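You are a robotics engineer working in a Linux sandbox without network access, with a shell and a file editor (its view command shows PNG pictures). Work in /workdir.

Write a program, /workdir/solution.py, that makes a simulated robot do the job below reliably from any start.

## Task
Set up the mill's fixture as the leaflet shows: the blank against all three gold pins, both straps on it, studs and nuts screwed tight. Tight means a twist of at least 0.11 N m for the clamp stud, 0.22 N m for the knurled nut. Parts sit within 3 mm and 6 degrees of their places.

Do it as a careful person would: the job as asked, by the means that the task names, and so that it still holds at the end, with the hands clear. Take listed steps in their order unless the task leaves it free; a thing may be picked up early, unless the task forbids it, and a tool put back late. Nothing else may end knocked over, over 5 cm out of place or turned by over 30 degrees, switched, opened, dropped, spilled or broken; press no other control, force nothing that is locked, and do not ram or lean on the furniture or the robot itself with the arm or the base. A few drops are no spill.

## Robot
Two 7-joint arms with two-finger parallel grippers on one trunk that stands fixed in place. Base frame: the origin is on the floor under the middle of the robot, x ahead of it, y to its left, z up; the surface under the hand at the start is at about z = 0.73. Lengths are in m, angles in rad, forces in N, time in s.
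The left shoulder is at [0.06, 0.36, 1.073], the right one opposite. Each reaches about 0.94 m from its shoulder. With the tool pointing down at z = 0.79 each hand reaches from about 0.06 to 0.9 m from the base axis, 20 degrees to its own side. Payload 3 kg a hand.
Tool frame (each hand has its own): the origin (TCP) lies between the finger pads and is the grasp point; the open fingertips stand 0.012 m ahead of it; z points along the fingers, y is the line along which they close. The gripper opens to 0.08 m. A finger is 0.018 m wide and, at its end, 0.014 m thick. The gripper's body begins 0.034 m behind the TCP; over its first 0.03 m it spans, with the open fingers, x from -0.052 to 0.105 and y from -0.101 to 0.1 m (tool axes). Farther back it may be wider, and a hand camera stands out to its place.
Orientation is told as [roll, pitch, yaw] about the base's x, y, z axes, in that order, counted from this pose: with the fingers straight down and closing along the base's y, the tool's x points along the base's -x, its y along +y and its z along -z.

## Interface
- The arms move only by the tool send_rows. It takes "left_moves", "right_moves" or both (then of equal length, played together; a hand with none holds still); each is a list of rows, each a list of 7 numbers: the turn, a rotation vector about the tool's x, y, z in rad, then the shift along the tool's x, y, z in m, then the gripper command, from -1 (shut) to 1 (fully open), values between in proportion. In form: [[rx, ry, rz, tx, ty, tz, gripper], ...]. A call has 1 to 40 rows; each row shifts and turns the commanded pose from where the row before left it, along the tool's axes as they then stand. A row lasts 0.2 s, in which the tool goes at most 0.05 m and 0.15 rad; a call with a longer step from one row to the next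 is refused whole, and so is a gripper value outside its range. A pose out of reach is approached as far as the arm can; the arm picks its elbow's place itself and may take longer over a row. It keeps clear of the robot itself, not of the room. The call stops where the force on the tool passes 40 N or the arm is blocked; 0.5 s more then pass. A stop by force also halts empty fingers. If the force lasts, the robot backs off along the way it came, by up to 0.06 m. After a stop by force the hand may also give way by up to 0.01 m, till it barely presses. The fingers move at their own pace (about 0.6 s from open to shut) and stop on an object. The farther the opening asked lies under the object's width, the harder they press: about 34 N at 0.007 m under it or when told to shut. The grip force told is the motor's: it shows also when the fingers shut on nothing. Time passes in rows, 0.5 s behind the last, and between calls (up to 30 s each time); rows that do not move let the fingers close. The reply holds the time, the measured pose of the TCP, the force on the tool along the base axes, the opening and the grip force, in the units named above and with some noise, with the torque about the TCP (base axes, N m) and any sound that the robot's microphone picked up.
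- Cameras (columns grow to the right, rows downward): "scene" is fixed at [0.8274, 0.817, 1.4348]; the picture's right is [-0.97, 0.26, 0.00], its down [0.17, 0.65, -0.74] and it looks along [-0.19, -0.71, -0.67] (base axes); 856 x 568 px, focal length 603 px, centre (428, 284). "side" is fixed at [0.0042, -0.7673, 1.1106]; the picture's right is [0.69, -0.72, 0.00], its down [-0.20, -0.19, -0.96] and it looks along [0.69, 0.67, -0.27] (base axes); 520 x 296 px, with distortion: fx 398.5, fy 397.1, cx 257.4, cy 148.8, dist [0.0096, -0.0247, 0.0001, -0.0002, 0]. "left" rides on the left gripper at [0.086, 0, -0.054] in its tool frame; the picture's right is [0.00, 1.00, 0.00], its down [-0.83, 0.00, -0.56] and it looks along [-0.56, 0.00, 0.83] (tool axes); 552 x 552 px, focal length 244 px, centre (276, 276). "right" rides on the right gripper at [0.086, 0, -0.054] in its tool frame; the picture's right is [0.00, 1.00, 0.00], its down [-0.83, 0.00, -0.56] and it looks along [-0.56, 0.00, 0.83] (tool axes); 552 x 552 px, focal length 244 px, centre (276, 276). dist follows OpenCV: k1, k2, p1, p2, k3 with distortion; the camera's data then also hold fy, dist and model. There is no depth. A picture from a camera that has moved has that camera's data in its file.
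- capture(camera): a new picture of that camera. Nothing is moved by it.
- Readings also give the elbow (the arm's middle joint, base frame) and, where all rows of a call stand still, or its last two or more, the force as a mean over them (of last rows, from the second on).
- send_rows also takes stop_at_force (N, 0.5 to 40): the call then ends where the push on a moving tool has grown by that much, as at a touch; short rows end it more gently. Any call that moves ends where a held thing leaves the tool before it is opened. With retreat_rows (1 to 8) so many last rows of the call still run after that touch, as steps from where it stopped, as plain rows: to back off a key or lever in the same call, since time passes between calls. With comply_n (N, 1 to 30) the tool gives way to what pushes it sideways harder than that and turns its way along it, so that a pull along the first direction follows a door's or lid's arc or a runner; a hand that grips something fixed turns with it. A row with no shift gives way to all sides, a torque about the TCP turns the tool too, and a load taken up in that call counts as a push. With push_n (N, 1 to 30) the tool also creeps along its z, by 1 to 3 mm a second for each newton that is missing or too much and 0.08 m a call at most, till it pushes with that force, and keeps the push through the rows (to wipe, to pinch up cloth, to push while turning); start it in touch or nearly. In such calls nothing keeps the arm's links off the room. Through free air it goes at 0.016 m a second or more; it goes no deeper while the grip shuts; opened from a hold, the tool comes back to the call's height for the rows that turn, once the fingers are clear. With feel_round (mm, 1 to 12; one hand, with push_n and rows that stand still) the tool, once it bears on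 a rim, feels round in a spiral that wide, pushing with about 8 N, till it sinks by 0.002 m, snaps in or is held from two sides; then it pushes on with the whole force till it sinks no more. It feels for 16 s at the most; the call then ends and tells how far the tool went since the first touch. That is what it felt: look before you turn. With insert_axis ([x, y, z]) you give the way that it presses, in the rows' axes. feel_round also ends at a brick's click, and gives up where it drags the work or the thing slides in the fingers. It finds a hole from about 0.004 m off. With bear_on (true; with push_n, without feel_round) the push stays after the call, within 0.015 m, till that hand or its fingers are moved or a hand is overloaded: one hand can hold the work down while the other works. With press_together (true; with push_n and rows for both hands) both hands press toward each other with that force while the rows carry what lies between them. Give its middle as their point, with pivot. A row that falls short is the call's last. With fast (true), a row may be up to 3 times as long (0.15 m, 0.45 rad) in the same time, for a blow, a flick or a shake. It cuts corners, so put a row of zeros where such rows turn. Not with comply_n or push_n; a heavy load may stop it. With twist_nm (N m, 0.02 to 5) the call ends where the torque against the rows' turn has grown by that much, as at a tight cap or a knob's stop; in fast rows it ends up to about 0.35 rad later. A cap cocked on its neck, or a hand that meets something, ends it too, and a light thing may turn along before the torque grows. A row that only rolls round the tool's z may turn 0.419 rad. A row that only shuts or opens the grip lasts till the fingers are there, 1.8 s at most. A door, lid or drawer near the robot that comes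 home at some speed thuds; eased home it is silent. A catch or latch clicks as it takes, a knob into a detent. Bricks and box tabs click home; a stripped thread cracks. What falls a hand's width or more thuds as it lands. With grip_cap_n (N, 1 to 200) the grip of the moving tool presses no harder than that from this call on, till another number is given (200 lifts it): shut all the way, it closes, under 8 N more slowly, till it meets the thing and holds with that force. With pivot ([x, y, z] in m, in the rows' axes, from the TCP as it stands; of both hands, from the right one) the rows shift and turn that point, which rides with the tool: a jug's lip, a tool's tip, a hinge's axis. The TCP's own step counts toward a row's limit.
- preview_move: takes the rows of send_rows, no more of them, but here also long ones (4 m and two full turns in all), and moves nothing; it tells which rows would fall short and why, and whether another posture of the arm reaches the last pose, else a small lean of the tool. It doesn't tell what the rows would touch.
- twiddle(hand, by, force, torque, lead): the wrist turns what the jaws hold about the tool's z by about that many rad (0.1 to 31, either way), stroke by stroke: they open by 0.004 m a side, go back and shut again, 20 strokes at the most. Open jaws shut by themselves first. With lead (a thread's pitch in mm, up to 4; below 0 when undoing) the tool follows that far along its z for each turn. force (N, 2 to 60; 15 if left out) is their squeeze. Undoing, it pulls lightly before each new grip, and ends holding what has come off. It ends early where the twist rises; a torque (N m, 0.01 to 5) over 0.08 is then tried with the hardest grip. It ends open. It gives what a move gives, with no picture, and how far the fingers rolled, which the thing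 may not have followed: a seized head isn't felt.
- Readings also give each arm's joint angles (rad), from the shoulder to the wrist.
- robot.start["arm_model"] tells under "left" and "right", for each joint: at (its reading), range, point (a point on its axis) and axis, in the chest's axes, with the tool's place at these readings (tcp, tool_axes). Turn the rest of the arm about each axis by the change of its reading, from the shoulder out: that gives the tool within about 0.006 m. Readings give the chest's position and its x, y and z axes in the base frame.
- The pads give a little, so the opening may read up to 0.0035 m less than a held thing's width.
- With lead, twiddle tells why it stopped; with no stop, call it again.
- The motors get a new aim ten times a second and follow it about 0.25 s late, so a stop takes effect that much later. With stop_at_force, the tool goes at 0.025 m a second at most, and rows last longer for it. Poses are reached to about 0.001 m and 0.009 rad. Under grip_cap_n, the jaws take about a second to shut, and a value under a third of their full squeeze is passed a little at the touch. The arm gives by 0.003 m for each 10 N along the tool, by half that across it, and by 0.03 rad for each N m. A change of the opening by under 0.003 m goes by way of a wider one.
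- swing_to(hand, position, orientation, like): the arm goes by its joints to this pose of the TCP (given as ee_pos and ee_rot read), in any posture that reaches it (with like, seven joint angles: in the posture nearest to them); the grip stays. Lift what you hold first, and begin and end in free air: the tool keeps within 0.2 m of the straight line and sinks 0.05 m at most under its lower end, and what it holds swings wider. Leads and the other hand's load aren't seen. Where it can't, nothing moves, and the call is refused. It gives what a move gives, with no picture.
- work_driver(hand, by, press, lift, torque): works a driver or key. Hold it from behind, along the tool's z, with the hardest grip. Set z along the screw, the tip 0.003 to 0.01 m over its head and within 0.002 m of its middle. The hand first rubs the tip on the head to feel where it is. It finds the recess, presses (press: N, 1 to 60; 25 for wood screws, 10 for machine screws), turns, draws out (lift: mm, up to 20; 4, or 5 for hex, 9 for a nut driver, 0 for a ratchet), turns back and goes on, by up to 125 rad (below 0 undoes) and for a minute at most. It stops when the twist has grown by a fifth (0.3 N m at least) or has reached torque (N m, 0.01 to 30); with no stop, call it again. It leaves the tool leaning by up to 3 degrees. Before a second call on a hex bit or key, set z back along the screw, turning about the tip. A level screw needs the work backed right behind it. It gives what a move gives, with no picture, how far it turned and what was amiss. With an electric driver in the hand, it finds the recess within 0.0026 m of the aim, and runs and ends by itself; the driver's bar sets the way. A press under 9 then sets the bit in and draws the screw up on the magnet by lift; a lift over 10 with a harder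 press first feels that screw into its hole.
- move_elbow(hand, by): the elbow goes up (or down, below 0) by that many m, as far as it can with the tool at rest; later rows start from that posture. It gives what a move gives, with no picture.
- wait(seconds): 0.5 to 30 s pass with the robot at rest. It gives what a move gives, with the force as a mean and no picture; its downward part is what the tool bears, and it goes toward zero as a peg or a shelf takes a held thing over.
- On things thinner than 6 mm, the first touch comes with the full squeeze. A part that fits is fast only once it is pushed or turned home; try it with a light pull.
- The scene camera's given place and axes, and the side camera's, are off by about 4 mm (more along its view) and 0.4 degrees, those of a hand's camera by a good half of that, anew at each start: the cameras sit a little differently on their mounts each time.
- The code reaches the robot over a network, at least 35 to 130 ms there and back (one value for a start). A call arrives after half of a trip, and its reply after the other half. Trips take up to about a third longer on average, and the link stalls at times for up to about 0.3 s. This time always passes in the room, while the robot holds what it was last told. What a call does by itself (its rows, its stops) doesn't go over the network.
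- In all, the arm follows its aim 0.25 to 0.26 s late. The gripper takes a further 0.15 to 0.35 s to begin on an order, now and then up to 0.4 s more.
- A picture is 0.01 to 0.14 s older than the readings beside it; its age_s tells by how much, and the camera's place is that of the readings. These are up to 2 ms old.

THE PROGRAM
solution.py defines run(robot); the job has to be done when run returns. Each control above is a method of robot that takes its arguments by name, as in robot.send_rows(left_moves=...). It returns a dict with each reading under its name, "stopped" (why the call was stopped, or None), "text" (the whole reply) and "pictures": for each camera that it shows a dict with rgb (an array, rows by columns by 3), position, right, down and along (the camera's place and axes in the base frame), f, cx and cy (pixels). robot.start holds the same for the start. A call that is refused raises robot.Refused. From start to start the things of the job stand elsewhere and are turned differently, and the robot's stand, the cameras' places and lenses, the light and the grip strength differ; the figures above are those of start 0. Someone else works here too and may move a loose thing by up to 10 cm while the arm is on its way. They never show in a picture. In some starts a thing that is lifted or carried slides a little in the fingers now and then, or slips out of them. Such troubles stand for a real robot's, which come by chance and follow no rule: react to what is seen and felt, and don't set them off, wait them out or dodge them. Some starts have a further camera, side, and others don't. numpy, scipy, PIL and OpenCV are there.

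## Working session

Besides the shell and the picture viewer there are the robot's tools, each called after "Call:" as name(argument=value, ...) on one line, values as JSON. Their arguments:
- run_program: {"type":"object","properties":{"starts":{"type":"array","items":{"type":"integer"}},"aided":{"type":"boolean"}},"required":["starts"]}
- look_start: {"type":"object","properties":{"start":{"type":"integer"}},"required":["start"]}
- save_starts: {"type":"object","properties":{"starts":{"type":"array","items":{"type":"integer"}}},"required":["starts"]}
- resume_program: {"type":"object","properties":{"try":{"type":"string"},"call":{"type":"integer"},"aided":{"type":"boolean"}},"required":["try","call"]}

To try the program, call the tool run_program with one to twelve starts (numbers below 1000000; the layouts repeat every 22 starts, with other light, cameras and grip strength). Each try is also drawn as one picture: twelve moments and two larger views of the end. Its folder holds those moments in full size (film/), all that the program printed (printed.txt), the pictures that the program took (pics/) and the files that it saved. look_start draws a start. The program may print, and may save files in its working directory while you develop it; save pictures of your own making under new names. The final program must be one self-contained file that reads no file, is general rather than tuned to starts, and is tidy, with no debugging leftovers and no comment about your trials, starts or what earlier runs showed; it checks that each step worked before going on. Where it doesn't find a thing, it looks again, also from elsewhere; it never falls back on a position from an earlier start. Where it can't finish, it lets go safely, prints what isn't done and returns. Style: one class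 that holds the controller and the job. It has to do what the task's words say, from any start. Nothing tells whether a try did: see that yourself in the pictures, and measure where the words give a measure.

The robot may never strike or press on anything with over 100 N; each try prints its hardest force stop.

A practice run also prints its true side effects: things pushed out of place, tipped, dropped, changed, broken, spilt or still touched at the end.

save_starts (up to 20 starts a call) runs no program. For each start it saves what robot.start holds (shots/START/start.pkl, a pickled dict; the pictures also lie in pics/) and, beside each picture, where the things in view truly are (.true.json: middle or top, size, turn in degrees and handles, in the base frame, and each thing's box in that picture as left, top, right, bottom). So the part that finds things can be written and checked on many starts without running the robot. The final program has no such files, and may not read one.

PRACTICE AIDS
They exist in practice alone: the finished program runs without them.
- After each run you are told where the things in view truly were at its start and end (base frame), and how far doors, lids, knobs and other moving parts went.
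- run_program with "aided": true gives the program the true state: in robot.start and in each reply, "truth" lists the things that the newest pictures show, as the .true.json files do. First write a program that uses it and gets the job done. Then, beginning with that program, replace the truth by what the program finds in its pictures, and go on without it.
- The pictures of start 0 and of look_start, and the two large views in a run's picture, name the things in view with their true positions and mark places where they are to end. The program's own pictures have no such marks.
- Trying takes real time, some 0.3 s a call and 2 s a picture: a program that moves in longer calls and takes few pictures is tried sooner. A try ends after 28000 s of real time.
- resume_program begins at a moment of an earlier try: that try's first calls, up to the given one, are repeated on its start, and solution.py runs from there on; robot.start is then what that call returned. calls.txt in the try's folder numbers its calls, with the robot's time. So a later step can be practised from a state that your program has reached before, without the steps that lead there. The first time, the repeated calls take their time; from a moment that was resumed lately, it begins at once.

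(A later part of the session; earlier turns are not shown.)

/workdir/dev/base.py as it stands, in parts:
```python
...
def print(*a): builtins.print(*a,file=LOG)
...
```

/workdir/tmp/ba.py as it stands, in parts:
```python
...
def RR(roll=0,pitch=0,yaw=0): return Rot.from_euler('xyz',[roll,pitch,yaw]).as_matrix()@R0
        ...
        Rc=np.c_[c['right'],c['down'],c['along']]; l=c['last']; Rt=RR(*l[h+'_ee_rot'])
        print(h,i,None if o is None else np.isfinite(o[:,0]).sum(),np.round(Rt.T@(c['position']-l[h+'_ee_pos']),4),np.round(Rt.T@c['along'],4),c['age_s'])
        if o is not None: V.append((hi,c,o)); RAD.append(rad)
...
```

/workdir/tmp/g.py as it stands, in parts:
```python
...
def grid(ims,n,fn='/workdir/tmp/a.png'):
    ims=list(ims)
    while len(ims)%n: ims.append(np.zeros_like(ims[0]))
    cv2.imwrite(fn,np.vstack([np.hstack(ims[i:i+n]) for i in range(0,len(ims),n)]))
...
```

View /workdir/tmp/a.png

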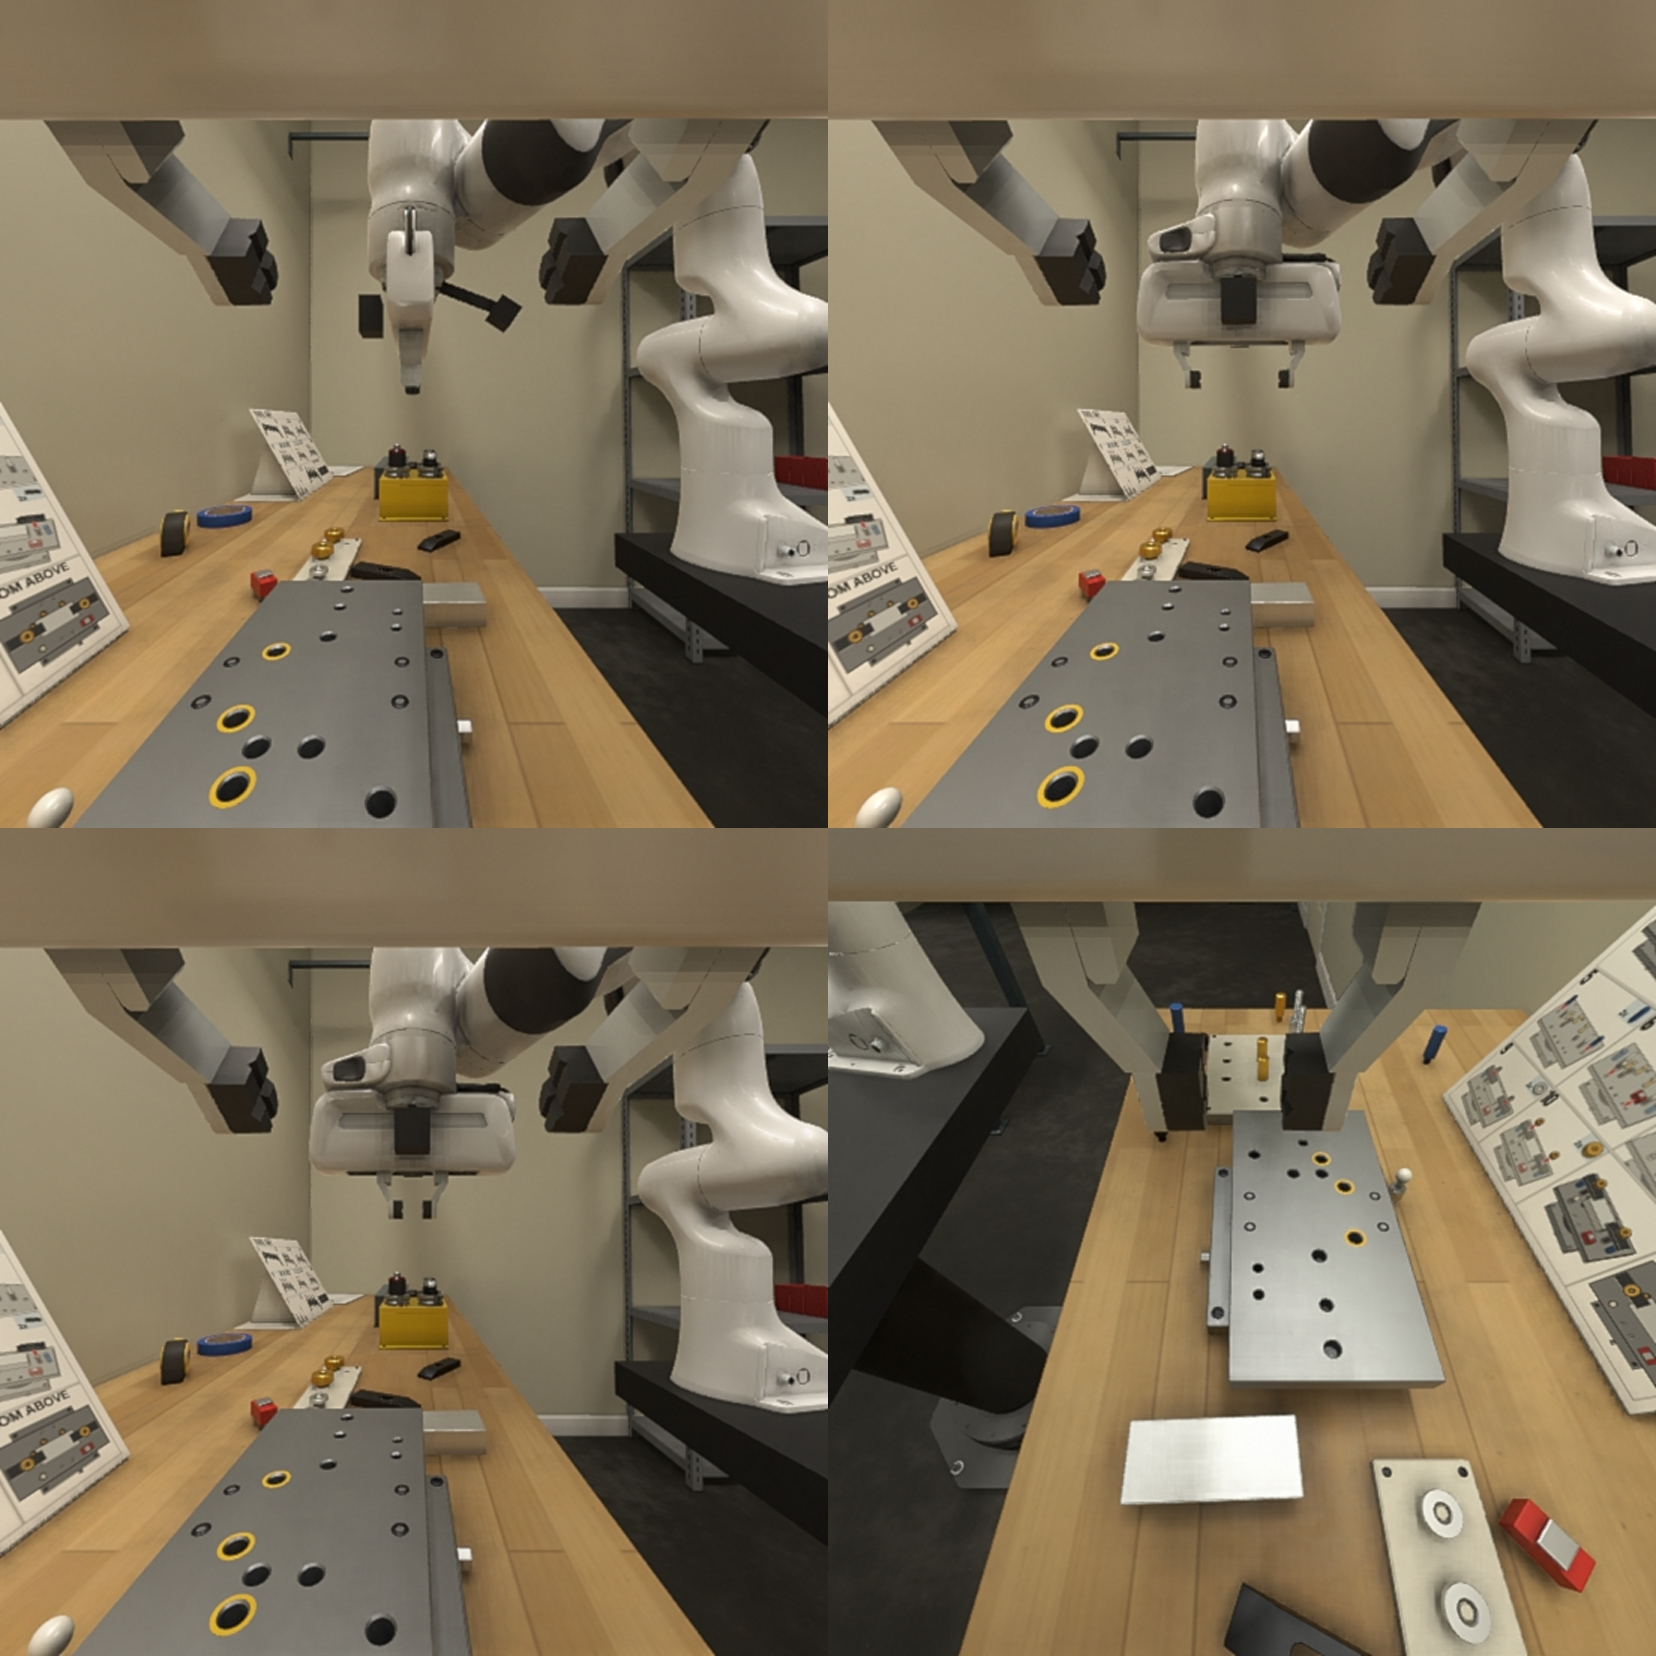

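```bash
mkdir -p /workdir/src; cd /workdir/src; cat > a_head.py <<'E'
"""Sets up the milling fixture as its leaflet shows.

The hand cameras are calibrated on the fixture's holes, and the parts are found by fitting their
outlines to several pictures. Each part is then carried to its place, by way of a free spot on the
table where one grip cannot do it, and every step is checked by touch and by sight.
Lengths are in metres; the tables of shapes are in millimetres.
"""
import itertools
from types import SimpleNamespace as Record

import cv2
import numpy as np
from scipy.spatial.transform import Rotation

MM = 0.001
UP = np.array([0.0, 0.0, 1.0])
DOWN_POSE = np.diag([-1.0, 1.0, -1.0])
HANDS = ("left", "right")
WOOD, GREY, BLACK, GOLD, BLUE, RED = 1, 2, 4, 8, 16, 32


def turn(x=0.0, y=0.0, z=0.0):
    """The matrix of a rotation vector."""
    return cv2.Rodrigues(np.array([x, y, z], float))[0]


def rotvec(matrix):
    return Rotation.from_matrix(matrix).as_rotvec()


def frame(place=(0.0, 0.0, 0.0), axes=np.eye(3)):
    pose = np.eye(4)
    pose[:3, :3], pose[:3, 3] = axes, place
    return pose


def carry(pose, points):
    """Points of a frame, told in its parent's axes."""
    return points @ pose[:3, :3].T + pose[:3, 3]


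def shifted(pose, shift):
    return frame(pose[:3, 3] + shift, pose[:3, :3])


def unit(vectors):
    return vectors / (np.linalg.norm(vectors, axis=-1, keepdims=True) + 1e-12)


def circle(radius, z, x=0.0, y=0.0, corners=24):
    angle = np.linspace(0, 2 * np.pi, corners, endpoint=False)
    return np.c_[x + radius * np.cos(angle), y + radius * np.sin(angle), np.full(corners, z)] * MM


def oblong(x0, x1, y0, y1, z):
    return np.array([[x0, y0, z], [x1, y0, z], [x1, y1, z], [x0, y1, z]]) * MM


def piece(colour, *layers):
    """A convex body through level outlines, from the lowest to the highest."""
    return Record(colour=colour, points=np.vstack(layers), foot=layers[0], top=layers[-1])


def rod(colour, radius, z0, z1, x=0.0, y=0.0):
    return piece(colour, circle(radius, z0, x, y), circle(radius, z1, x, y))


def box(colour, x0, x1, y0, y1, z0, z1):
    return piece(colour, oblong(x0, x1, y0, y1, z0), oblong(x0, x1, y0, y1, z1))


def globe(colour, radius, z):
    return piece(colour, *(circle(radius * np.cos(a), z + radius * np.sin(a))
                           for a in np.linspace(-1.5, 1.5, 11)))


# The fixture's frame: x ahead, y to the left, the origin on the plate under the blank's middle.
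PINS = [(33.6, 30), (33.6, -30), (16.3, 68.5)]
BUTTONS = [(0, -47.8), (14, 47.8), (-14, 47.8)]
STUDS = [(0, 93), (0, -93)]
POSTS = [(0, 127), (0, -127)]
BALL = (-52, 75)
BLOCK = (-52, -72)
PLATE_MARKS = ([(*p, 9.5) for p in PINS] + [(*p, 6.4) for p in BUTTONS + POSTS + [BALL]]
               + [(*p, 5.3) for p in STUDS] + [(-52, -60, 4.4), (-52, -84, 4.4)]
               + [(x, y, 5.0) for x in (60, -58) for y in (18, -18)])
PLATE_HEIGHT = 0.060
E
cat > /workdir/tmp/ds.py <<'E'
import glob,pickle,cv2,numpy as np,json
def rundir(s): return glob.glob(f'/workdir/runs/01[01]_start{s}')[0]
def load(s,name):
    d=rundir(s); r=pickle.load(open(f'{d}/cap_{name}.pkl','rb')); c=dict(r['cam']); c['rgb']=cv2.imread(f'{d}/cap_{name}.png')[:,:,::-1]
    return c,r
def names(s,h,k): return sorted([f.split('cap_')[1][:-4] for f in glob.glob(f'{rundir(s)}/cap_{h}_{k}*.pkl')])
def truth(s): return json.load(open(glob.glob(f'/workdir/shots/{s}/pics/*scene*.true.json')[0]))['things']
def start(s): return pickle.load(open(f'/workdir/shots/{s}/start.pkl','rb'))
E
cd /workdir/tmp; python -c "
from ds import *
ims=[]
for s in range(22):
    for h in ('left','right'):
        c,r=load(s,h+'_c0'); ims.append(cv2.resize(c['rgb'][::-1,::-1,::-1][130:450,60:492],None,fx=.55,fy=.55,interpolation=cv2.INTER_AREA))
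from g import grid
grid(ims,7)
"
```

```text
(no output)
```

View /workdir/tmp/a.png

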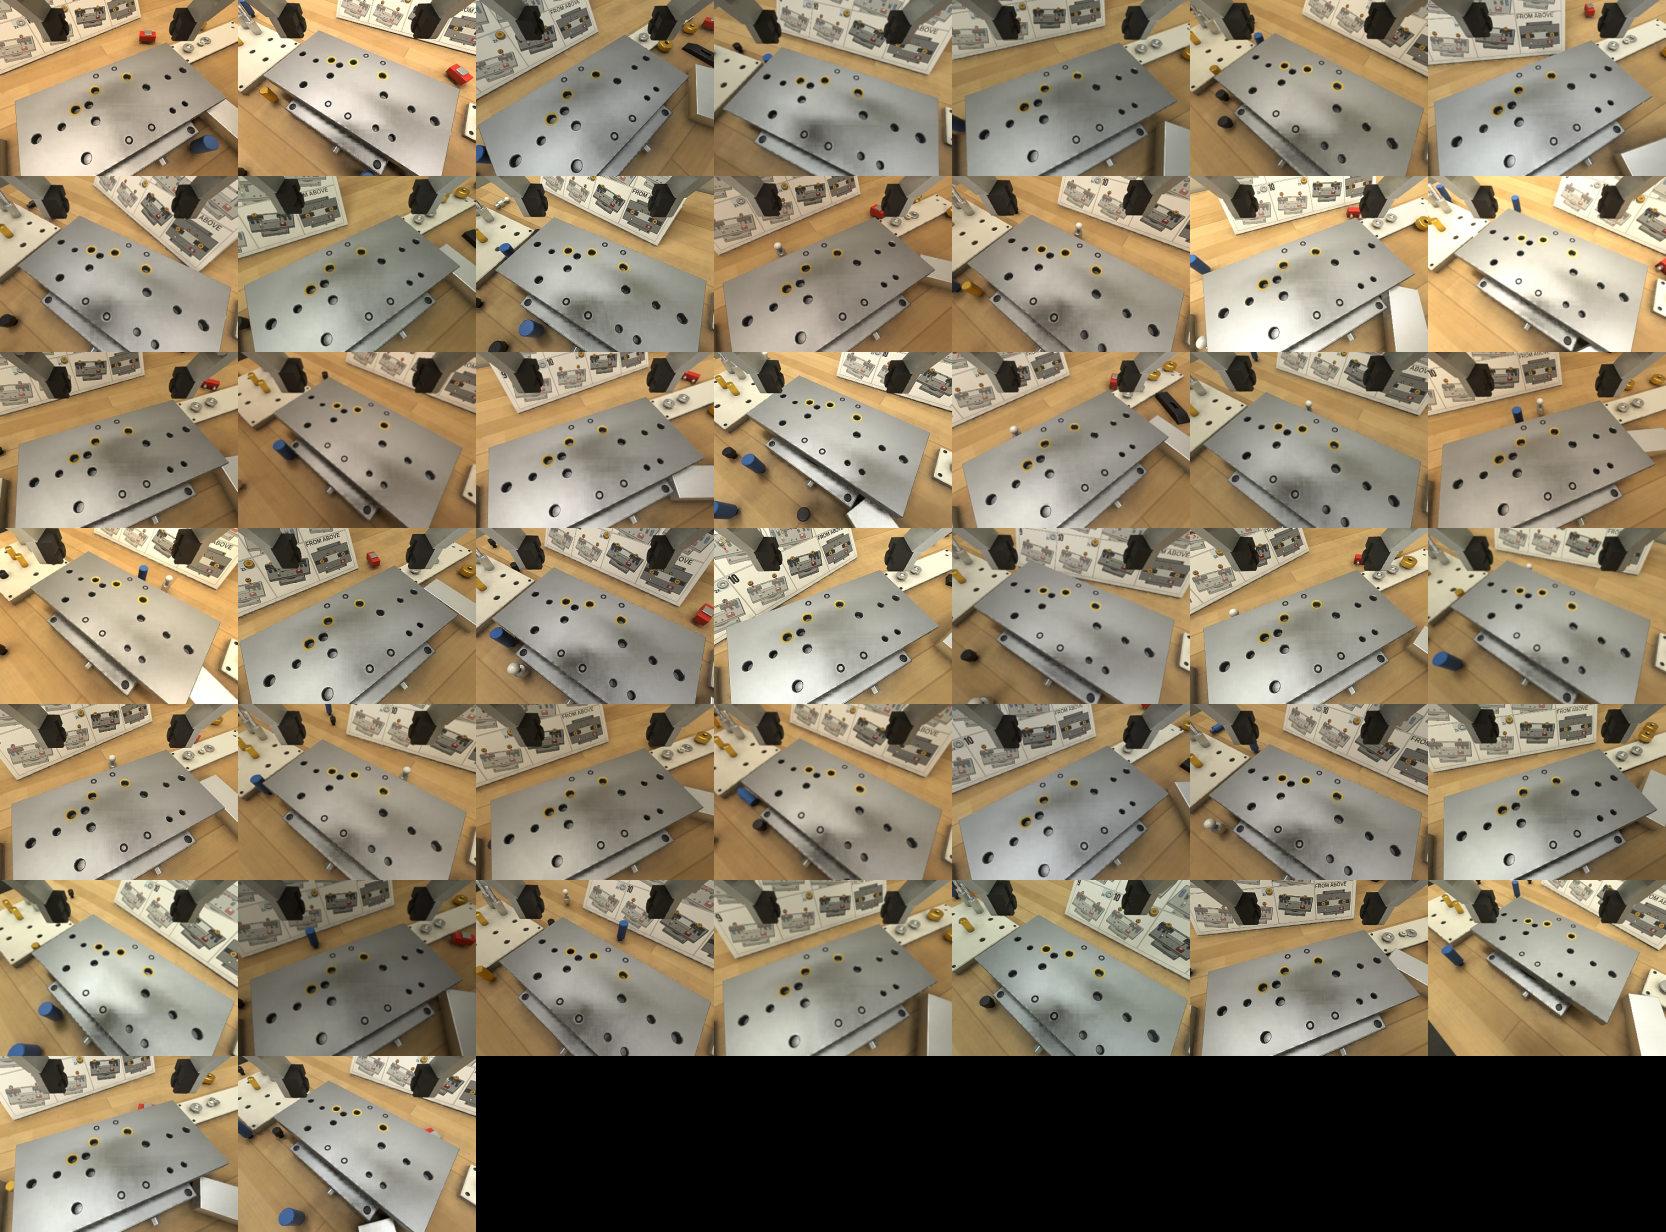

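```bash
cd /workdir/src; cat > b_hand.py <<'E'


def hand_boxes(width):
    """The gripper as boxes (x0, x1, y0, y1, z0, z1 in the tool's frame) at an opening in mm."""
    finger = [(-9, 9, 0, 14, -9, 12), (-10, 10, 7, 20, -18, -9), (-11, 11, 10, 26, -34, -18)]
    boxes = [(x0, x1, *sorted((side * (width / 2 + y0), side * (width / 2 + y1))), z0, z1)
             for x0, x1, y0, y1, z0, z1 in finger for side in (1, -1)]
    return boxes + [(-19, 19, -102, 102, -48, -34), (-32, 32, -104, 104, -100, -48),
                    (-53, -30, -17, 17, -89, -46), (72, 109, -16, 16, -88, -48),
                    (30, 75, -6, 6, -92, -68), (-48, 48, -48, 48, -215, -100)]


def project(view, points):
    """Pixel positions (column, row) of points, and their depths."""
    local = (points - view.place) @ view.axes
    depth = np.maximum(local[..., 2], 0.01)
    return local[..., :2] * (view.f / depth)[..., None] + view.centre, depth


def on_level(view, pixels, z):
    """Where the rays through pixels meet the level z."""
    rays = np.c_[(pixels - view.centre) / view.f, np.ones(len(pixels))] @ view.axes.T
    return view.place + rays * ((z - view.place[2]) / np.minimum(rays[:, 2], -0.05))[:, None]


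def sample(image, pixels, smooth=False, outside=0):
    """An image's values at pixel positions, given as rows x columns x 2."""
    return cv2.remap(image, pixels.astype(np.float32), None,
                     cv2.INTER_LINEAR if smooth else cv2.INTER_NEAREST,
                     borderMode=cv2.BORDER_CONSTANT, borderValue=outside)


def paint(image, pixels, value):
    """Fills the convex hull of pixel positions."""
    hull = cv2.convexHull(np.round(np.clip(pixels, -4000, 4000) * 8).astype(np.int32))
    cv2.fillConvexPoly(image, hull, value, shift=3)


def slopes(view, points, normals):
    """How many pixels each point moves along its normal in the picture for a metre in the room."""
    pixels, depth = project(view, points)
    along = ((pixels - view.centre) * normals).sum(1) / view.f
    return (np.c_[normals, -along] * (view.f / depth)[:, None]) @ view.axes.T


def robust_step(jacobian, gaps, weights, stiffness, pull, scale):
    """A Gauss-Newton step that discounts outliers; stiffness and pull tell what is known before."""
    step = np.zeros(jacobian.shape[1])
    for width in (4 * scale, 2 * scale, scale, scale):
        w = weights / (1 + ((gaps - jacobian @ step) / width) ** 2)
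        step = np.linalg.solve(jacobian.T @ (jacobian * w[:, None]) + stiffness,
                               jacobian.T @ (w * gaps) + stiffness @ pull)
    return step


def find_edges(view, points, normals, reach, colours=None):
    """How far along its normal each outline point's edge lies in the picture, and how sure that is."""
    steps = np.arange(-reach - 2, reach + 2.01, 0.5)
    lines = project(view, points)[0][:, None] + normals[:, None] * steps[:, None]
    values = sample(view.rgb, lines, True).astype(np.float32)
    change = np.linalg.norm(values[:, 2:] - values[:, :-2], axis=2)
    change /= np.sqrt(values[:, 1:-1].mean(2) + 10)
    middle = change[:, 3:-3]
    merit = np.sqrt(middle) * (middle >= change[:, 2:-4]) * (middle >= change[:, 4:-2])
    merit *= np.exp(-0.5 * (steps[4:-4] / reach) ** 2)
    if colours is not None:
        own = ((sample(view.labels, lines) & colours[:, None]) > 0).astype(np.float32)
        merit *= 1 + (own[:, :-8] + own[:, 1:-7] - own[:, 7:-1] - own[:, 8:]).clip(-0.5, 2)
    rows, best = np.arange(len(points)), merit.argmax(1)
    before, peak, after = (change[rows, best + k] for k in (2, 3, 4))
    offset = 0.25 * (after - before) / np.maximum(2 * peak - before - after, 1e-3)
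    return steps[best + 4] + offset.clip(-0.5, 0.5), (merit[rows, best] > 0) * peak ** 2 / (peak ** 2 + 1)
E
cat > c_cal.py <<'E'


class FixtureJob:
    def make_view(self, hand, picture, width):
        view = Record(hand=hand, rgb=np.ascontiguousarray(picture["rgb"]), f=picture["f"], width=width,
                      centre=np.array([picture["cx"], picture["cy"]]) - 0.5,
                      told=frame(picture["position"],
                                 np.c_[picture["right"], picture["down"], picture["along"]]))
        self.aim_view(view)
        self.mask_hand(view)
        return view

    def aim_view(self, view):
        pose = view.told @ self.mount[view.hand]
        view.place, view.axes = pose[:3, 3], pose[:3, :3]

    def mask_hand(self, view):
        """Marks the pixels that show the gripper itself."""
        tool = view.told @ np.linalg.inv(CAMERA_MOUNT)
        view.cover = np.zeros(view.rgb.shape[:2], np.uint8)
        for bounds in hand_boxes(view.width / MM)[:8]:
            paint(view.cover, project(view, carry(tool, box(0, *bounds).points))[0], 255)
        view.cover = cv2.dilate(view.cover, np.ones((7, 7), np.uint8))

    @staticmethod
    def gold_rings(view, level):
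        """The pixels of the three gold rings, in the order of PINS, or None."""
        rgb = cv2.GaussianBlur(view.rgb, (0, 0), 0.6).astype(np.float32) + 10
        yellow = np.clip(128 + 100 * np.log(rgb[..., 1] / rgb[..., 2]), 0, 255).astype(np.uint8)
        stands_out = (yellow.astype(int) - cv2.medianBlur(yellow, 41) > 18) & (view.cover == 0)
        rings = []
        for contour in cv2.findContours(stands_out.astype(np.uint8), cv2.RETR_EXTERNAL,
                                        cv2.CHAIN_APPROX_NONE)[0]:
            if 20 < len(contour) < 200:
                rim = on_level(view, contour[:, 0].astype(float), level)
                middle = (rim.max(0) + rim.min(0)) / 2
                radii = np.linalg.norm(rim - middle, axis=1)
                if 7.5 * MM < radii.mean() < 11.5 * MM and radii.std() < 1.2 * MM:
                    rings.append(middle)
        model = np.array(PINS) @ [MM, MM * 1j]
        model -= model.mean()
        for trio in itertools.permutations(rings[:12], 3):
            seen = np.array(trio) @ [1, 1j, 0]
            seen -= seen.mean()
            likeness = np.vdot(model, seen) / np.vdot(model, model)
            if abs(abs(likeness) - 1) < 0.12 and np.abs(model * likeness - seen).max() < 2.5 * MM:
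                return np.array(trio), np.angle(likeness)
        return None

    def calibrate(self, hand, views):
        """Fits the camera's mount and the plate's pose to the plate's marks; tells the misfit."""
        found = [(view, rings) for view in views if (rings := self.gold_rings(view, self.level))]
        if len(found) < 3:
            return np.inf
        pins = np.c_[PINS, np.zeros(3)] * MM
        axes = turn(z=found[-1][1][1])
        plate = frame(found[-1][1][0].mean(0) - axes @ pins.mean(0), axes)
        seen_rings = [(view, project(view, rings[0])[0]) for view, rings in found]
        rims = np.vstack([circle(r, 0, x, y) for x, y, r in PLATE_MARKS])
        ahead = np.vstack([np.roll(circle(r, 0, x, y), 1, 0) - np.roll(circle(r, 0, x, y), -1, 0)
                           for x, y, r in PLATE_MARKS])
        stiffness = np.diag(np.repeat([0.1, 0.1, 0.005, 0.008], 3) ** -2.0)
        for reach in (0, 0, 0, 2.5, 2, 1.5, 1.5):
            rows = []
            for view, pixels in seen_rings if reach == 0 else [(view, None) for view in views]:
                if reach == 0:
                    points, normals = carry(plate, pins).repeat(2, 0), np.tile(np.eye(2), (3, 1))
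                    gaps, weights = (pixels - project(view, points[::2])[0]).ravel(), np.full(6, 4.0)
                else:
                    points = carry(plate, rims)
                    at, depth = project(view, points)
                    normals = unit(project(view, carry(plate, rims + 0.1 * ahead))[0] - at)[:, ::-1] * [1, -1]
                    gaps, weights = find_edges(view, points, normals, reach)
                    weights *= (sample(view.cover, at[None], outside=255)[0] == 0) * (depth < 0.3)
                slope = slopes(view, points, normals)
                rows.append(np.c_[slope, np.cross(points - plate[:3, 3], slope), -slope @ view.axes,
                                  -np.cross(points - view.place, slope) @ view.axes, gaps, weights])
            rows, mount = np.vstack(rows), self.mount[hand]
            pull = np.r_[np.zeros(6), -mount[:3, 3], -rotvec(mount[:3, :3])]
            step = robust_step(rows[:, :12], rows[:, 12], rows[:, 13], stiffness, pull, 0.5 if reach else 3)
            plate = frame(plate[:3, 3] + step[:3], turn(*step[3:6]) @ plate[:3, :3])
            self.mount[hand] = mount @ frame(step[6:9], turn(*step[9:]))
            for view in views:
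                self.aim_view(view)
        self.plate[hand] = plate
        return np.median(np.abs(rows[rows[:, 13] > 0.5, 12]))
E
cat >> a_head.py <<'E'
CAMERA_MOUNT = frame((0.086, 0, -0.0545), np.array([[0, -0.826, -0.563], [1, 0, 0], [0, -0.563, 0.826]]))
E
cat > /workdir/tmp/t1.py <<'E'
import sys,time; from ds import *
exec(''.join(open(f'/workdir/src/{f}').read() for f in ('a_head.py','b_hand.py','c_cal.py')))
np.set_printoptions(suppress=True,precision=1,linewidth=200)
cv2.setNumThreads(1)
out={}
for s in range(22):
    j=FixtureJob(); j.mount={h:np.eye(4) for h in HANDS}; j.plate={}; j.level=.79
    st=[t for t in truth(s) if 'stud' in t['name']][0]['centre']
    for h in HANDS:
        t=time.time()
        V=[j.make_view(h,c,r['last'][h+'_width']) for n in names(s,h,'s')+names(s,h,'c') for c,r in [load(s,n)]]
        nr=''.join('x' if j.gold_rings(v,.79) else '.' for v in V)
        e=j.calibrate(h,V); P=j.plate[h]; M=j.mount[h]
        print(s,h[0],nr,'%.2f'%e,(P[:3,3]-[st[0]-.018,st[1]-.372,.79])*1000,rotvec(P[:3,:3])*1000,M[:3,3]*1000,rotvec(M[:3,:3])*1000,'%.1fs'%(time.time()-t))
    out[s]=(j.mount,j.plate)
pickle.dump(out,open('cal.pkl','wb'))
c,r=load(0,'left_s3'); l=r['last']
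from ba import RR
Rt=RR(*l['left_ee_rot']); np.set_printoptions(precision=4)
print(Rt.T@np.c_[c['right'],c['down'],c['along']],Rt.T@(np.array(c['position'])-l['left_ee_pos']),c)
E
cd /workdir/tmp; OMP_NUM_THREADS=1 python t1.py | cut -c1-220 | head -56
```

```text
0 l x....xxxxxxx 0.31 [ 0.8  0.  -1.2] [ 2.9 -2.3  1.5] [ 0.5 -1.4 -0.3] [ 0.2 -0.5  2.9] 0.4s
0 r .....xxxxxxx 0.33 [ 1.8 -0.2  0.8] [-1.1 -2.3  0.2] [ 0.7 -1.3  3.2] [ 2.6  3.2 -5.5] 0.3s
1 l x.....xxxxxx 0.33 [ 0.8  0.7 -0.6] [ 1.9 -3.1  2.7] [ 1.7 -1.5  2.8] [-2.5 -3.5 -0.1] 0.3s
1 r xx...xxxxxxx 0.35 [ 1.1 -0.5  1. ] [-0.8 -2.  -0.1] [0.1 1.7 1. ] [-2.2 -2.5 -2.4] 0.3s
2 l x....xxxxxxx 0.34 [ 1.6  0.4 -0.5] [ 1.6 -2.6  0.5] [ 0.6 -1.6  0.1] [ 1.8 -1.8 -1.4] 0.3s
2 r ......xxxxxx 0.28 [0.3 1.3 0.9] [ 3.3 -0.2  0.3] [0.6 1.4 8. ] [4.3 2.1 0.9] 0.3s
3 l xx...xxxxxxx 0.28 [1.4 0.5 0.3] [0.3 0.3 0.1] [-2.  -1.4  3.3] [ 4.6  3.3 -5.1] 0.3s
3 r .....xxxxxxx 0.29 [ 0.1 -0.   0.9] [-2.5 -1.3 -0.7] [0.8 0.8 0.8] [0.2 3.9 0.2] 0.3s
4 l .....xxxxxxx 0.34 [ 0.4 -0.  -0.6] [ 4.9 -4.   1.1] [-0.3 -2.5  3. ] [ 0.7 -1.1 -0.4] 0.3s
4 r .....xxxxxxx 0.34 [1.3 0.3 0.6] [-0.5 -3.6 -1. ] [ 2.2 -1.  -1.8] [-1.7  2.1 -3.7] 0.3s
5 l xx...xxxxxxx 0.33 [ 0.7  0.4 -0.3] [ 4.1 -5.7  3.2] [-1.  -1.8 -2. ] [-3.2  0.3 -5.3] 0.3s
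5 r x....xxxxxxx 0.32 [1.7 0.5 0.9] [ 0.6 -5.5 -0.9] [0.4 0.1 4. ] [ 2.6 -5.   1.7] 0.3s
6 l x....xxxxxxx 0.32 [ 1.4 -0.1 -0. ] [ 1.8 -3.6  0.2] [ 0.4 -0.7 -0.5] [-2.6 -3.   2.4] 0.3s
6 r .....xx.xxxx 0.27 [0.6 0.5 0.7] [ 1.6  1.  -0.9] [ 0.9  0.  -1.9] [-0.3 -0.7  0.4] 0.3s
7 l x...xxxxxxxx 0.33 [0.9 0.7 0. ] [ 3.1 -3.2 -0.3] [ 1.5  2.9 -4.6] [ 4.  -2.  -1.7] 0.3s
7 r ......x.xxxx 0.31 [ 0.3 -0.2  0.9] [ 1.7  0.4 -0.7] [2.4 0.2 3.8] [-3.7  0.5 -4.9] 0.3s
8 l x...xxxxxxxx 0.29 [ 0.8  0.  -0.2] [ 4.6 -5.2  1.4] [-0.5  0.   1.9] [3.  3.6 2.4] 0.3s
8 r .....xxxxxxx 0.32 [ 1.8 -0.   0.8] [-0.  -3.7 -0.3] [ 1.1 -1.  -1.6] [-3.4  1.2 -2.2] 0.4s
9 l x....xxxxxxx 0.29 [0.5 0.1 0. ] [ 2.  -1.9  0.4] [-1.6 -2.7 -5.9] [ 0.7 -0.4  3.9] 0.4s
9 r x....xxxxxxx 0.30 [ 1.1 -0.5  0.7] [-1.5 -2.2  0.1] [ 1.1 -0.6  5.5] [-5.  -2.6 -0. ] 0.4s
10 l x...xxxxxxxx 0.30 [ 0.5  0.5 -0.3] [ 0.4 -1.9  0.2] [-1.6  1.8 -0.5] [-1.5 -2.6 -2.1] 0.4s
10 r ......xxxxxx 0.31 [ 0.1 -0.4  0.9] [-0.8 -3.3 -1.2] [ 0.6 -2.2  3.8] [ 1.5 -4.2 -3.1] 0.4s
11 l x....xxxxxxx 0.36 [0.7 1.1 0. ] [  4.7 -10.3   1.7] [-2.4  0.3  2.6] [ 2.3 -1.2 -1.5] 0.5s
11 r x....xxxxxxx 0.33 [0.7 0.1 0.7] [ 0.5 -6.7 -0.4] [ 0.7 -0.1  0.3] [0.  2.5 0.9] 0.5s
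12 l x....xxxxxxx 0.37 [ 0.4 -0.5 -0.5] [ 4.  -7.3  0.5] [0.1 0.8 1.1] [-0.5  2.3 -2.6] 0.5s
12 r .....xx.xxxx 0.29 [ 1.5 -0.1  0.8] [ 3.1 -1.4 -0.3] [0.  1.6 3.5] [ 3.8 -0.2 -1.2] 0.5s
13 l x....xxxxxxx 0.37 [ 0.3 -0.5 -0.4] [ 1.1 -8.8 -0.6] [1.3 0.6 1.1] [ 1.9 -0.4  2.2] 0.5s
13 r .....xx.xxxx 0.33 [ 1.3 -0.1  1.1] [ 3.6 -1.6 -0.6] [-0.5  1.7  3.6] [-3.9 -1.2 -3.2] 0.5s
14 l x....xxxxxxx 0.38 [ 0.2 -0.2  0.6] [ 5.6 -4.3  1.9] [-1.8  1.5 -1.2] [-2.  -1.   3.1] 0.5s
14 r ......xxxxxx 0.28 [1.2 0.  1.4] [0.1 0.3 0.6] [0.4 0.4 0.1] [ 3.5 -0.6  1.2] 0.4s
15 l x....xxxxxxx 0.31 [1.  0.6 0.3] [ 5.2 -3.   1. ] [ 0.3  1.3 -0.3] [ 3.8  1.2 -0.1] 0.5s
15 r ......x.xxxx 0.31 [-0.   0.3  1.4] [3.1 0.3 0.1] [ 1.9 -0.4 -0.3] [-2.7 -1.   2.6] 0.5s
16 l x....xxxxxxx 0.31 [ 1.9 -0.1  0.6] [ 3.7 -4.   0.2] [ 1.1  1.9 -0.5] [-1.7 -1.4 -1. ] 0.5s
16 r x....xxxxxxx 0.32 [0.9 0.6 0.8] [-2.3 -4.6 -1. ] [ 0.8 -0.9  0.4] [-0.4 -0.3  1.8] 0.4s
17 l xx...xxxxxxx 0.32 [ 0.6 -0.2 -0.2] [ 2.  -2.5 -0.1] [ 3.2 -1.8  0.7] [ 1.1 -5.4  3. ] 0.3s
17 r x.....xxxxxx 0.31 [ 1.5 -0.4  0.8] [-0.2 -1.6  1.5] [ 0.9 -0.1 -2.1] [-2.3  4.8  1.3] 0.3s
18 l xx...xxxxxxx 0.36 [ 1.  -0.5  0.5] [-2.9 -0.5  0.6] [-0.8  0.5  0.3] [ 7.1  0.4 -1.7] 0.3s
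18 r x.....xxxxxx 0.33 [ 1.6  0.7 -0.1] [-0.6 -3.4  0.2] [ 0.3 -2.4  0.5] [ 0.7 -0.4 -1.7] 0.3s
19 l xx...xx.xxxx 0.34 [0.2 0.8 0.5] [-0.7  0.2  1.7] [-2.1  2.1 -2.3] [ 2.6  0.2 -2.2] 0.4s
19 r x.....xxxxxx 0.32 [ 0.5 -0.3  0.8] [ 2.2 -4.5 -0.1] [-1.  -3.5  2.5] [ 2.2 -0.7  3.4] 0.4s
20 l x...xxxxxxxx 0.35 [ 1.5  0.1 -0.4] [ 3.  -6.   0.9] [ 1.6  0.5 -2.6] [-4.  -1.4  1.4] 0.3s
20 r ......x.xxxx 0.26 [0.6 1.  0.9] [ 2.  -1.5  1.4] [ 1.7  0.3 -1.6] [-0.9 -1.2 -3. ] 0.3s
21 l x...xxxxxxxx 0.31 [ 0.4  0.7 -0. ] [ 2.6 -2.7  1.4] [ 0.6 -2.7  1.1] [ 3.2 -1.5 -0.5] 0.3s
21 r ......x.xxxx 0.32 [ 0.6  0.  -0.2] [-0.6 -1.3  0.9] [ 2.9 -0.   0.4] [2.6 0.  1.6] 0.3s
[[ 0.0002 -0.8257 -0.564 ]
 [ 1.      0.0001  0.0002]
 [-0.0001 -0.564   0.8257]] [ 0.086  -0.0004 -0.055 ] {'position': array([0.6584, 0.5383, 1.0315]), 'right': array([-0.0002,  1.    , -0.0029]), 'down': array([0.8285, 0.0018, 0.5599]), 'along': array([ 0.5599, -0.0023, 
        [148, 109,  66],
        [143, 104,  63],
        ...,
        [ 55,  49,  38],
        [ 54,  48,  38],
        [ 52,  47,  38]],

       [[148, 108,  65],
        [146, 106,  63],
```

```bash
cd /workdir/src; cat > a2_kinds.py <<'E'

SLOT = np.vstack([circle(6, 14, 7)[np.r_[18:24, 0:7]], circle(6, 14, -7)[6:19]])
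SHAPES = {
    "stud": [rod(GREY, 5, 0, 10), rod(GREY, 10, 10, 45), rod(GREY, 5, 45, 84)],
    "button": [rod(BLACK, 6, 0, 12), rod(BLACK, 9, 12, 26)],
    "pin": [rod(GOLD, 6, 0, 12), rod(GOLD, 8, 12, 44)],
    "post": [rod(BLUE, 6, 0, 12), rod(BLUE, 10, 12, 54)],
    "ball": [rod(GREY, 6, 0, 12), rod(GREY, 9, 12, 24), rod(GREY, 3.5, 24, 35), globe(GREY, 8, 42)],
    "block": [rod(GREY, 4, 0, 10, -12), rod(GREY, 4, 0, 10, 12), box(RED, -21, 21, -11, 11, 10, 28),
              box(GREY, -9, 9, -9, 9, 28, 32)],
    "blank": [box(GREY, -60, 60, -25, 25, 0, 28)],
    "strap": [piece(BLACK, oblong(-50, 50, -15, 15, 0), oblong(-50, 50, -15, 15, 6.5),
                    oblong(-28, 50, -15, 15, 14))],
    "washer": [rod(GREY, 13, 0, 5)],
    "nut": [rod(GOLD, 10, 0, 7), rod(GOLD, 17, 7, 21)],
}
E
cat > /workdir/tmp/t2.py <<'E'
import sys,time; from ds import *
exec(''.join(open(f'/workdir/src/{f}').read() for f in ('a_head.py','a2_kinds.py','b_hand.py','c_cal.py')))
cal=pickle.load(open('cal.pkl','rb'))
NM={'rest button':'button','locating pin':'pin','datum ball':'ball','setting block':'block','flat blank':'blank','heel post':'post','toe strap':'strap','thick washer':'washer','clamp stud':'stud'}
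rng=np.random.default_rng(0)
D={}
for s in range(22):
    j=FixtureJob(); j.mount,j.plate=cal[s]
    for h in HANDS:
        S={}
        for n in names(s,h,'s')+names(s,h,'p')+names(s,h,'c')[:2]:
            c,r=load(s,n); v=j.make_view(h,c,r['last'][h+'_width']); rgb=cv2.GaussianBlur(v.rgb,(0,0),.7)
            def add(k,m,cnt=300):
                px=rgb[(m>0)&(v.cover==0)]
                if len(px): S.setdefault(k,[]).append(px[rng.choice(len(px),min(cnt,len(px)),replace=False)])
            P=j.plate[h]; occ=np.zeros((552,552),np.uint8)
            paint(occ,project(v,carry(P,box(0,-90,90,-160,160,-60,0).points))[0],1)
            m=np.zeros((552,552),np.uint8); paint(m,project(v,carry(P,oblong(-70,70,-140,140,0)))[0],1)
            if n[-2]!='p': add('plate',m)
            allm=occ.copy()
            for t in truth(s):
                k=NM[t['name']]; ce=np.array(t['centre'])
                uv,d=project(v,ce)
                paint(allm,project(v,ce+box(0,-70,70,-70,70,-20,40).points*(1 if k in('blank','strap') else .5))[0],1) if d>.05 else 0
                if t['tilt']>1 or d<.08 or d>.35: continue
                T=frame([*ce[:2],t['foot_top_z'][0]],turn(z=np.radians(t['yaw'])))
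                pc=max(SHAPES[k],key=lambda p:np.ptp(p.points,axis=0).prod())
                m=np.zeros((552,552),np.uint8); paint(m,project(v,carry(T,pc.points))[0],1)
                add(k,cv2.erode(m,np.ones((5,5),np.uint8))&(1-occ),100)
            m=np.zeros((552,552),np.uint8); 
            if n[-2]=='s':
                paint(m,project(v,carry(P,oblong(-200,-110,-400,400,-60)))[0],1)
                paint(m,project(v,carry(P,oblong(110,190,-400,400,-60)))[0],1)
                add('wood',m&(1-allm),1000)
            m=np.zeros((552,552),np.uint8); paint(m,project(v,carry(P,oblong(-90,-70,230,380,-40)))[0],1)
            if h=='left' and n[-2]=='s': add('cream',m&(1-occ))
        D[s,h]={k:np.vstack(x) for k,x in S.items()}
        d=D[s,h]; f=lambda x:np.round(np.median(np.log((x[:,:2]+4.)/(x[:,1:]+4.)),0),2)
        print(s,h,np.median(d['wood'],0),'wood',f(d['wood']),'plate',f(d['plate']),'diff',np.round(f(d['wood'])-f(d['plate']),2),'clip %.2f'%(d['wood'][:,0]>250).mean())
pickle.dump(D,open('col.pkl','wb'))
E
cd /workdir/tmp; OMP_NUM_THREADS=1 python t2.py; python -c "import matplotlib; print(matplotlib.__version__)"
```

```text
0 left [191. 146.  88.] wood [0.27 0.48] plate [0.08 0.13] diff [0.19 0.35] clip 0.00
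0 right [235. 183. 117.] wood [0.24 0.42] plate [0.05 0.07] diff [0.19 0.35] clip 0.14
1 left [164. 136.  89.] wood [0.19 0.39] plate [-0.01  0.04] diff [0.2  0.35] clip 0.00
1 right [145. 120.  80.] wood [0.19 0.39] plate [-0.01  0.04] diff [0.2  0.35] clip 0.00
2 left [172. 140.  89.] wood [0.19 0.43] plate [-0.01  0.07] diff [0.2  0.36] clip 0.00
2 right [193. 155.  97.] wood [0.22 0.45] plate [0.03 0.11] diff [0.19 0.34] clip 0.00
3 left [189.5 155.  103. ] wood [0.19 0.39] plate [-0.01  0.04] diff [0.2  0.35] clip 0.00
3 right [187. 149.  98.] wood [0.22 0.42] plate [0.03 0.06] diff [0.19 0.36] clip 0.00
4 left [166. 137.  85.] wood [0.19 0.44] plate [-0.02  0.08] diff [0.21 0.36] clip 0.00
4 right [165. 136.  89.] wood [0.19 0.41] plate [-0.01  0.06] diff [0.2  0.35] clip 0.00
5 left [164. 124.  75.] wood [0.27 0.48] plate [0.07 0.1 ] diff [0.2  0.38] clip 0.00
5 right [188. 147.  93.] wood [0.24 0.44] plate [0.04 0.08] diff [0.2  0.36] clip 0.00
6 left [205. 166. 107.] wood [0.21 0.42] plate [0.03 0.09] diff [0.18 0.33] clip 0.02
6 right [250. 201. 130.] wood [0.21 0.43] plate [0.03 0.1 ] diff [0.18 0.33] clip 0.49
7 left [167. 129.  78.] wood [0.25 0.48] plate [0.05 0.11] diff [0.2  0.37] clip 0.00
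7 right [171.  129.   79.5] wood [0.27 0.46] plate [0.08 0.12] diff [0.19 0.34] clip 0.00
8 left [186. 148.  94.] wood [0.23 0.42] plate [0.03 0.07] diff [0.2  0.35] clip 0.00
8 right [217. 177. 118.] wood [0.2 0.4] plate [0.01 0.06] diff [0.19 0.34] clip 0.00
9 left [171.  135.5  86. ] wood [0.23 0.43] plate [0.03 0.06] diff [0.2  0.37] clip 0.00
9 right [178. 146.  94.] wood [0.2  0.42] plate [0.   0.06] diff [0.2  0.36] clip 0.00
10 left [185. 140.  84.] wood [0.26 0.49] plate [0.07 0.12] diff [0.19 0.37] clip 0.00
10 right [214. 165.  97.] wood [0.26 0.5 ] plate [0.06 0.15] diff [0.2  0.35] clip 0.03
11 left [174. 141.  89.] wood [0.21 0.43] plate [0.01 0.07] diff [0.2  0.36] clip 0.00
11 right [181. 147.  97.] wood [0.21 0.4 ] plate [0.01 0.04] diff [0.2  0.36] clip 0.01
12 left [186. 155. 103.] wood [0.19 0.4 ] plate [0.01 0.07] diff [0.18 0.33] clip 0.00
12 right [156. 128.  85.] wood [0.2  0.39] plate [0.01 0.05] diff [0.19 0.34] clip 0.00
13 left [174. 142.  90.] wood [0.2  0.43] plate [0.01 0.08] diff [0.19 0.35] clip 0.00
13 right [175. 144.  90.] wood [0.19 0.43] plate [0.   0.08] diff [0.19 0.35] clip 0.00
14 left [186. 146.  90.] wood [0.23 0.46] plate [0.04 0.1 ] diff [0.19 0.36] clip 0.00
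14 right [183. 144.  90.] wood [0.23 0.45] plate [0.04 0.11] diff [0.19 0.34] clip 0.00
15 left [158. 123.  75.] wood [0.24 0.48] plate [0.04 0.12] diff [0.2  0.36] clip 0.00
15 right [181. 143.  89.] wood [0.23 0.46] plate [0.04 0.11] diff [0.19 0.35] clip 0.00
16 left [164. 134.  89.] wood [0.2  0.38] plate [-0.01  0.02] diff [0.21 0.36] clip 0.00
16 right [170. 138.  90.] wood [0.21 0.41] plate [0.01 0.05] diff [0.2  0.36] clip 0.00
17 left [157. 130.  83.] wood [0.2  0.43] plate [-0.01  0.07] diff [0.21 0.36] clip 0.00
17 right [180. 152. 100.] wood [0.17 0.4 ] plate [-0.02  0.07] diff [0.19 0.33] clip 0.02
18 left [110.  88.  54.] wood [0.22 0.47] plate [0.01 0.09] diff [0.21 0.38] clip 0.00
18 right [159.5 128.   83. ] wood [0.21 0.42] plate [0.02 0.07] diff [0.19 0.35] clip 0.00
19 left [159. 129.  81.] wood [0.21 0.44] plate [0.   0.09] diff [0.21 0.35] clip 0.00
19 right [178. 155. 103.] wood [0.14 0.39] plate [-0.05  0.05] diff [0.19 0.34] clip 0.00
20 left [173. 141.  91.] wood [0.2  0.42] plate [0.01 0.08] diff [0.19 0.34] clip 0.00
20 right [205. 169. 110.] wood [0.19 0.42] plate [0.   0.08] diff [0.19 0.34] clip 0.00
21 left [192. 158. 102.] wood [0.19 0.41] plate [-0.01  0.05] diff [0.2  0.36] clip 0.00
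21 right [182. 149.  99.] wood [0.19 0.39] plate [0.   0.04] diff [0.19 0.35] clip 0.00Traceback (most recent call last):
  File "<string>", line 1, in <module>
    import matplotlib; print(matplotlib.__version__)
    ^^^^^^^^^^^^^^^^^
ModuleNotFoundError: No module named 'matplotlib'
```

```bash
cd /workdir/tmp; cat > t3.py <<'E'
import pickle,numpy as np,cv2
from g import grid
D=pickle.load(open('col.pkl','rb'))
A={}
for key,d in D.items():
    w=np.median(d['plate']/d['plate'][:,1:2].clip(1),0); lum=np.median(d['wood'][:,1])
    for k,x in d.items():
        y=(x/w)*140/lum+3
        A.setdefault(k,[]).append(np.c_[np.log(y[:,0]/y[:,1]),np.log(y[:,1]/y[:,2]),y[:,1]])
ims=[];ims2=[]
for k,x in A.items():
    x=np.vstack(x)
    print(k,len(x),[np.round(np.percentile(x[:,i],[2,10,50,90,98]),2).tolist() for i in range(3)])
    for L,(i,j,r) in ((ims,(0,1,[[-1,1.6],[-1,1.6]])),(ims2,(2,1,[[0,260],[-1,1.6]]))):
        H=np.histogram2d(x[:,j],x[:,i],130,r[::-1])[0][::-1]
        im=cv2.applyColorMap((np.log1p(H/len(x)*2e4)/np.log(2e3)*255).clip(0,255).astype(np.uint8),cv2.COLORMAP_INFERNO)
        im=cv2.resize(im,None,fx=2,fy=2,interpolation=0)
        for t in (0,50,100,150,200,250): im[:,t]=im[:,t]//2+40; im[t+10-10*(t==250)]=im[t+10-10*(t==250)]//2+40
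        cv2.putText(im,k,(5,20),0,.6,(255,255,255)); L.append(im)
grid(ims+ims2,6)
E
python t3.py
```

```text
plate 82042 [[-0.02, -0.01, 0.0, 0.01, 0.04], [-0.04, -0.02, 0.0, 0.03, 0.11], [53.55, 123.95, 151.46, 188.58, 217.97]]
button 58717 [[-0.01, -0.0, 0.04, 0.25, 0.3], [-0.06, -0.04, 0.03, 0.45, 0.6], [20.5, 26.73, 46.51, 72.04, 89.0]]
pin 77083 [[0.02, 0.19, 0.25, 0.43, 0.47], [0.37, 0.65, 0.96, 1.34, 1.67], [68.79, 82.48, 121.29, 186.38, 233.32]]
blank 33361 [[-0.05, -0.01, 0.01, 0.2, 0.23], [-0.1, -0.06, 0.01, 0.35, 0.39], [66.5, 83.39, 180.61, 231.53, 248.51]]
post 42484 [[-0.5, -0.42, -0.24, -0.04, 0.09], [-0.49, -0.46, -0.34, -0.18, -0.0], [33.88, 41.68, 59.6, 106.0, 121.55]]
stud 28567 [[-0.0, 0.01, 0.03, 0.06, 0.08], [-0.02, 0.0, 0.09, 0.13, 0.15], [79.71, 98.06, 131.09, 167.62, 217.43]]
wood 263327 [[0.04, 0.18, 0.2, 0.22, 0.24], [0.06, 0.31, 0.36, 0.39, 0.43], [94.62, 114.69, 143.0, 166.33, 186.26]]
cream 31176 [[0.0, 0.02, 0.03, 0.04, 0.07], [0.05, 0.07, 0.08, 0.11, 0.19], [59.59, 147.34, 193.07, 213.95, 224.49]]
ball 14224 [[-0.03, 0.01, 0.03, 0.08, 0.13], [-0.02, 0.02, 0.06, 0.14, 0.23], [99.8, 132.55, 183.71, 227.97, 246.41]]
washer 42875 [[-0.04, -0.01, 0.02, 0.04, 0.05], [-0.08, -0.04, 0.03, 0.08, 0.1], [90.01, 121.32, 163.77, 227.22, 251.28]]
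block 12846 [[0.0, 0.02, 0.96, 1.23, 1.33], [-0.04, 0.01, 0.17, 0.56, 0.74], [24.88, 29.67, 57.83, 176.96, 228.36]]
strap 41943 [[-0.01, 0.0, 0.03, 0.27, 0.38], [-0.06, -0.05, 0.01, 0.48, 0.73], [11.23, 19.47, 44.55, 68.03, 81.93]]
```

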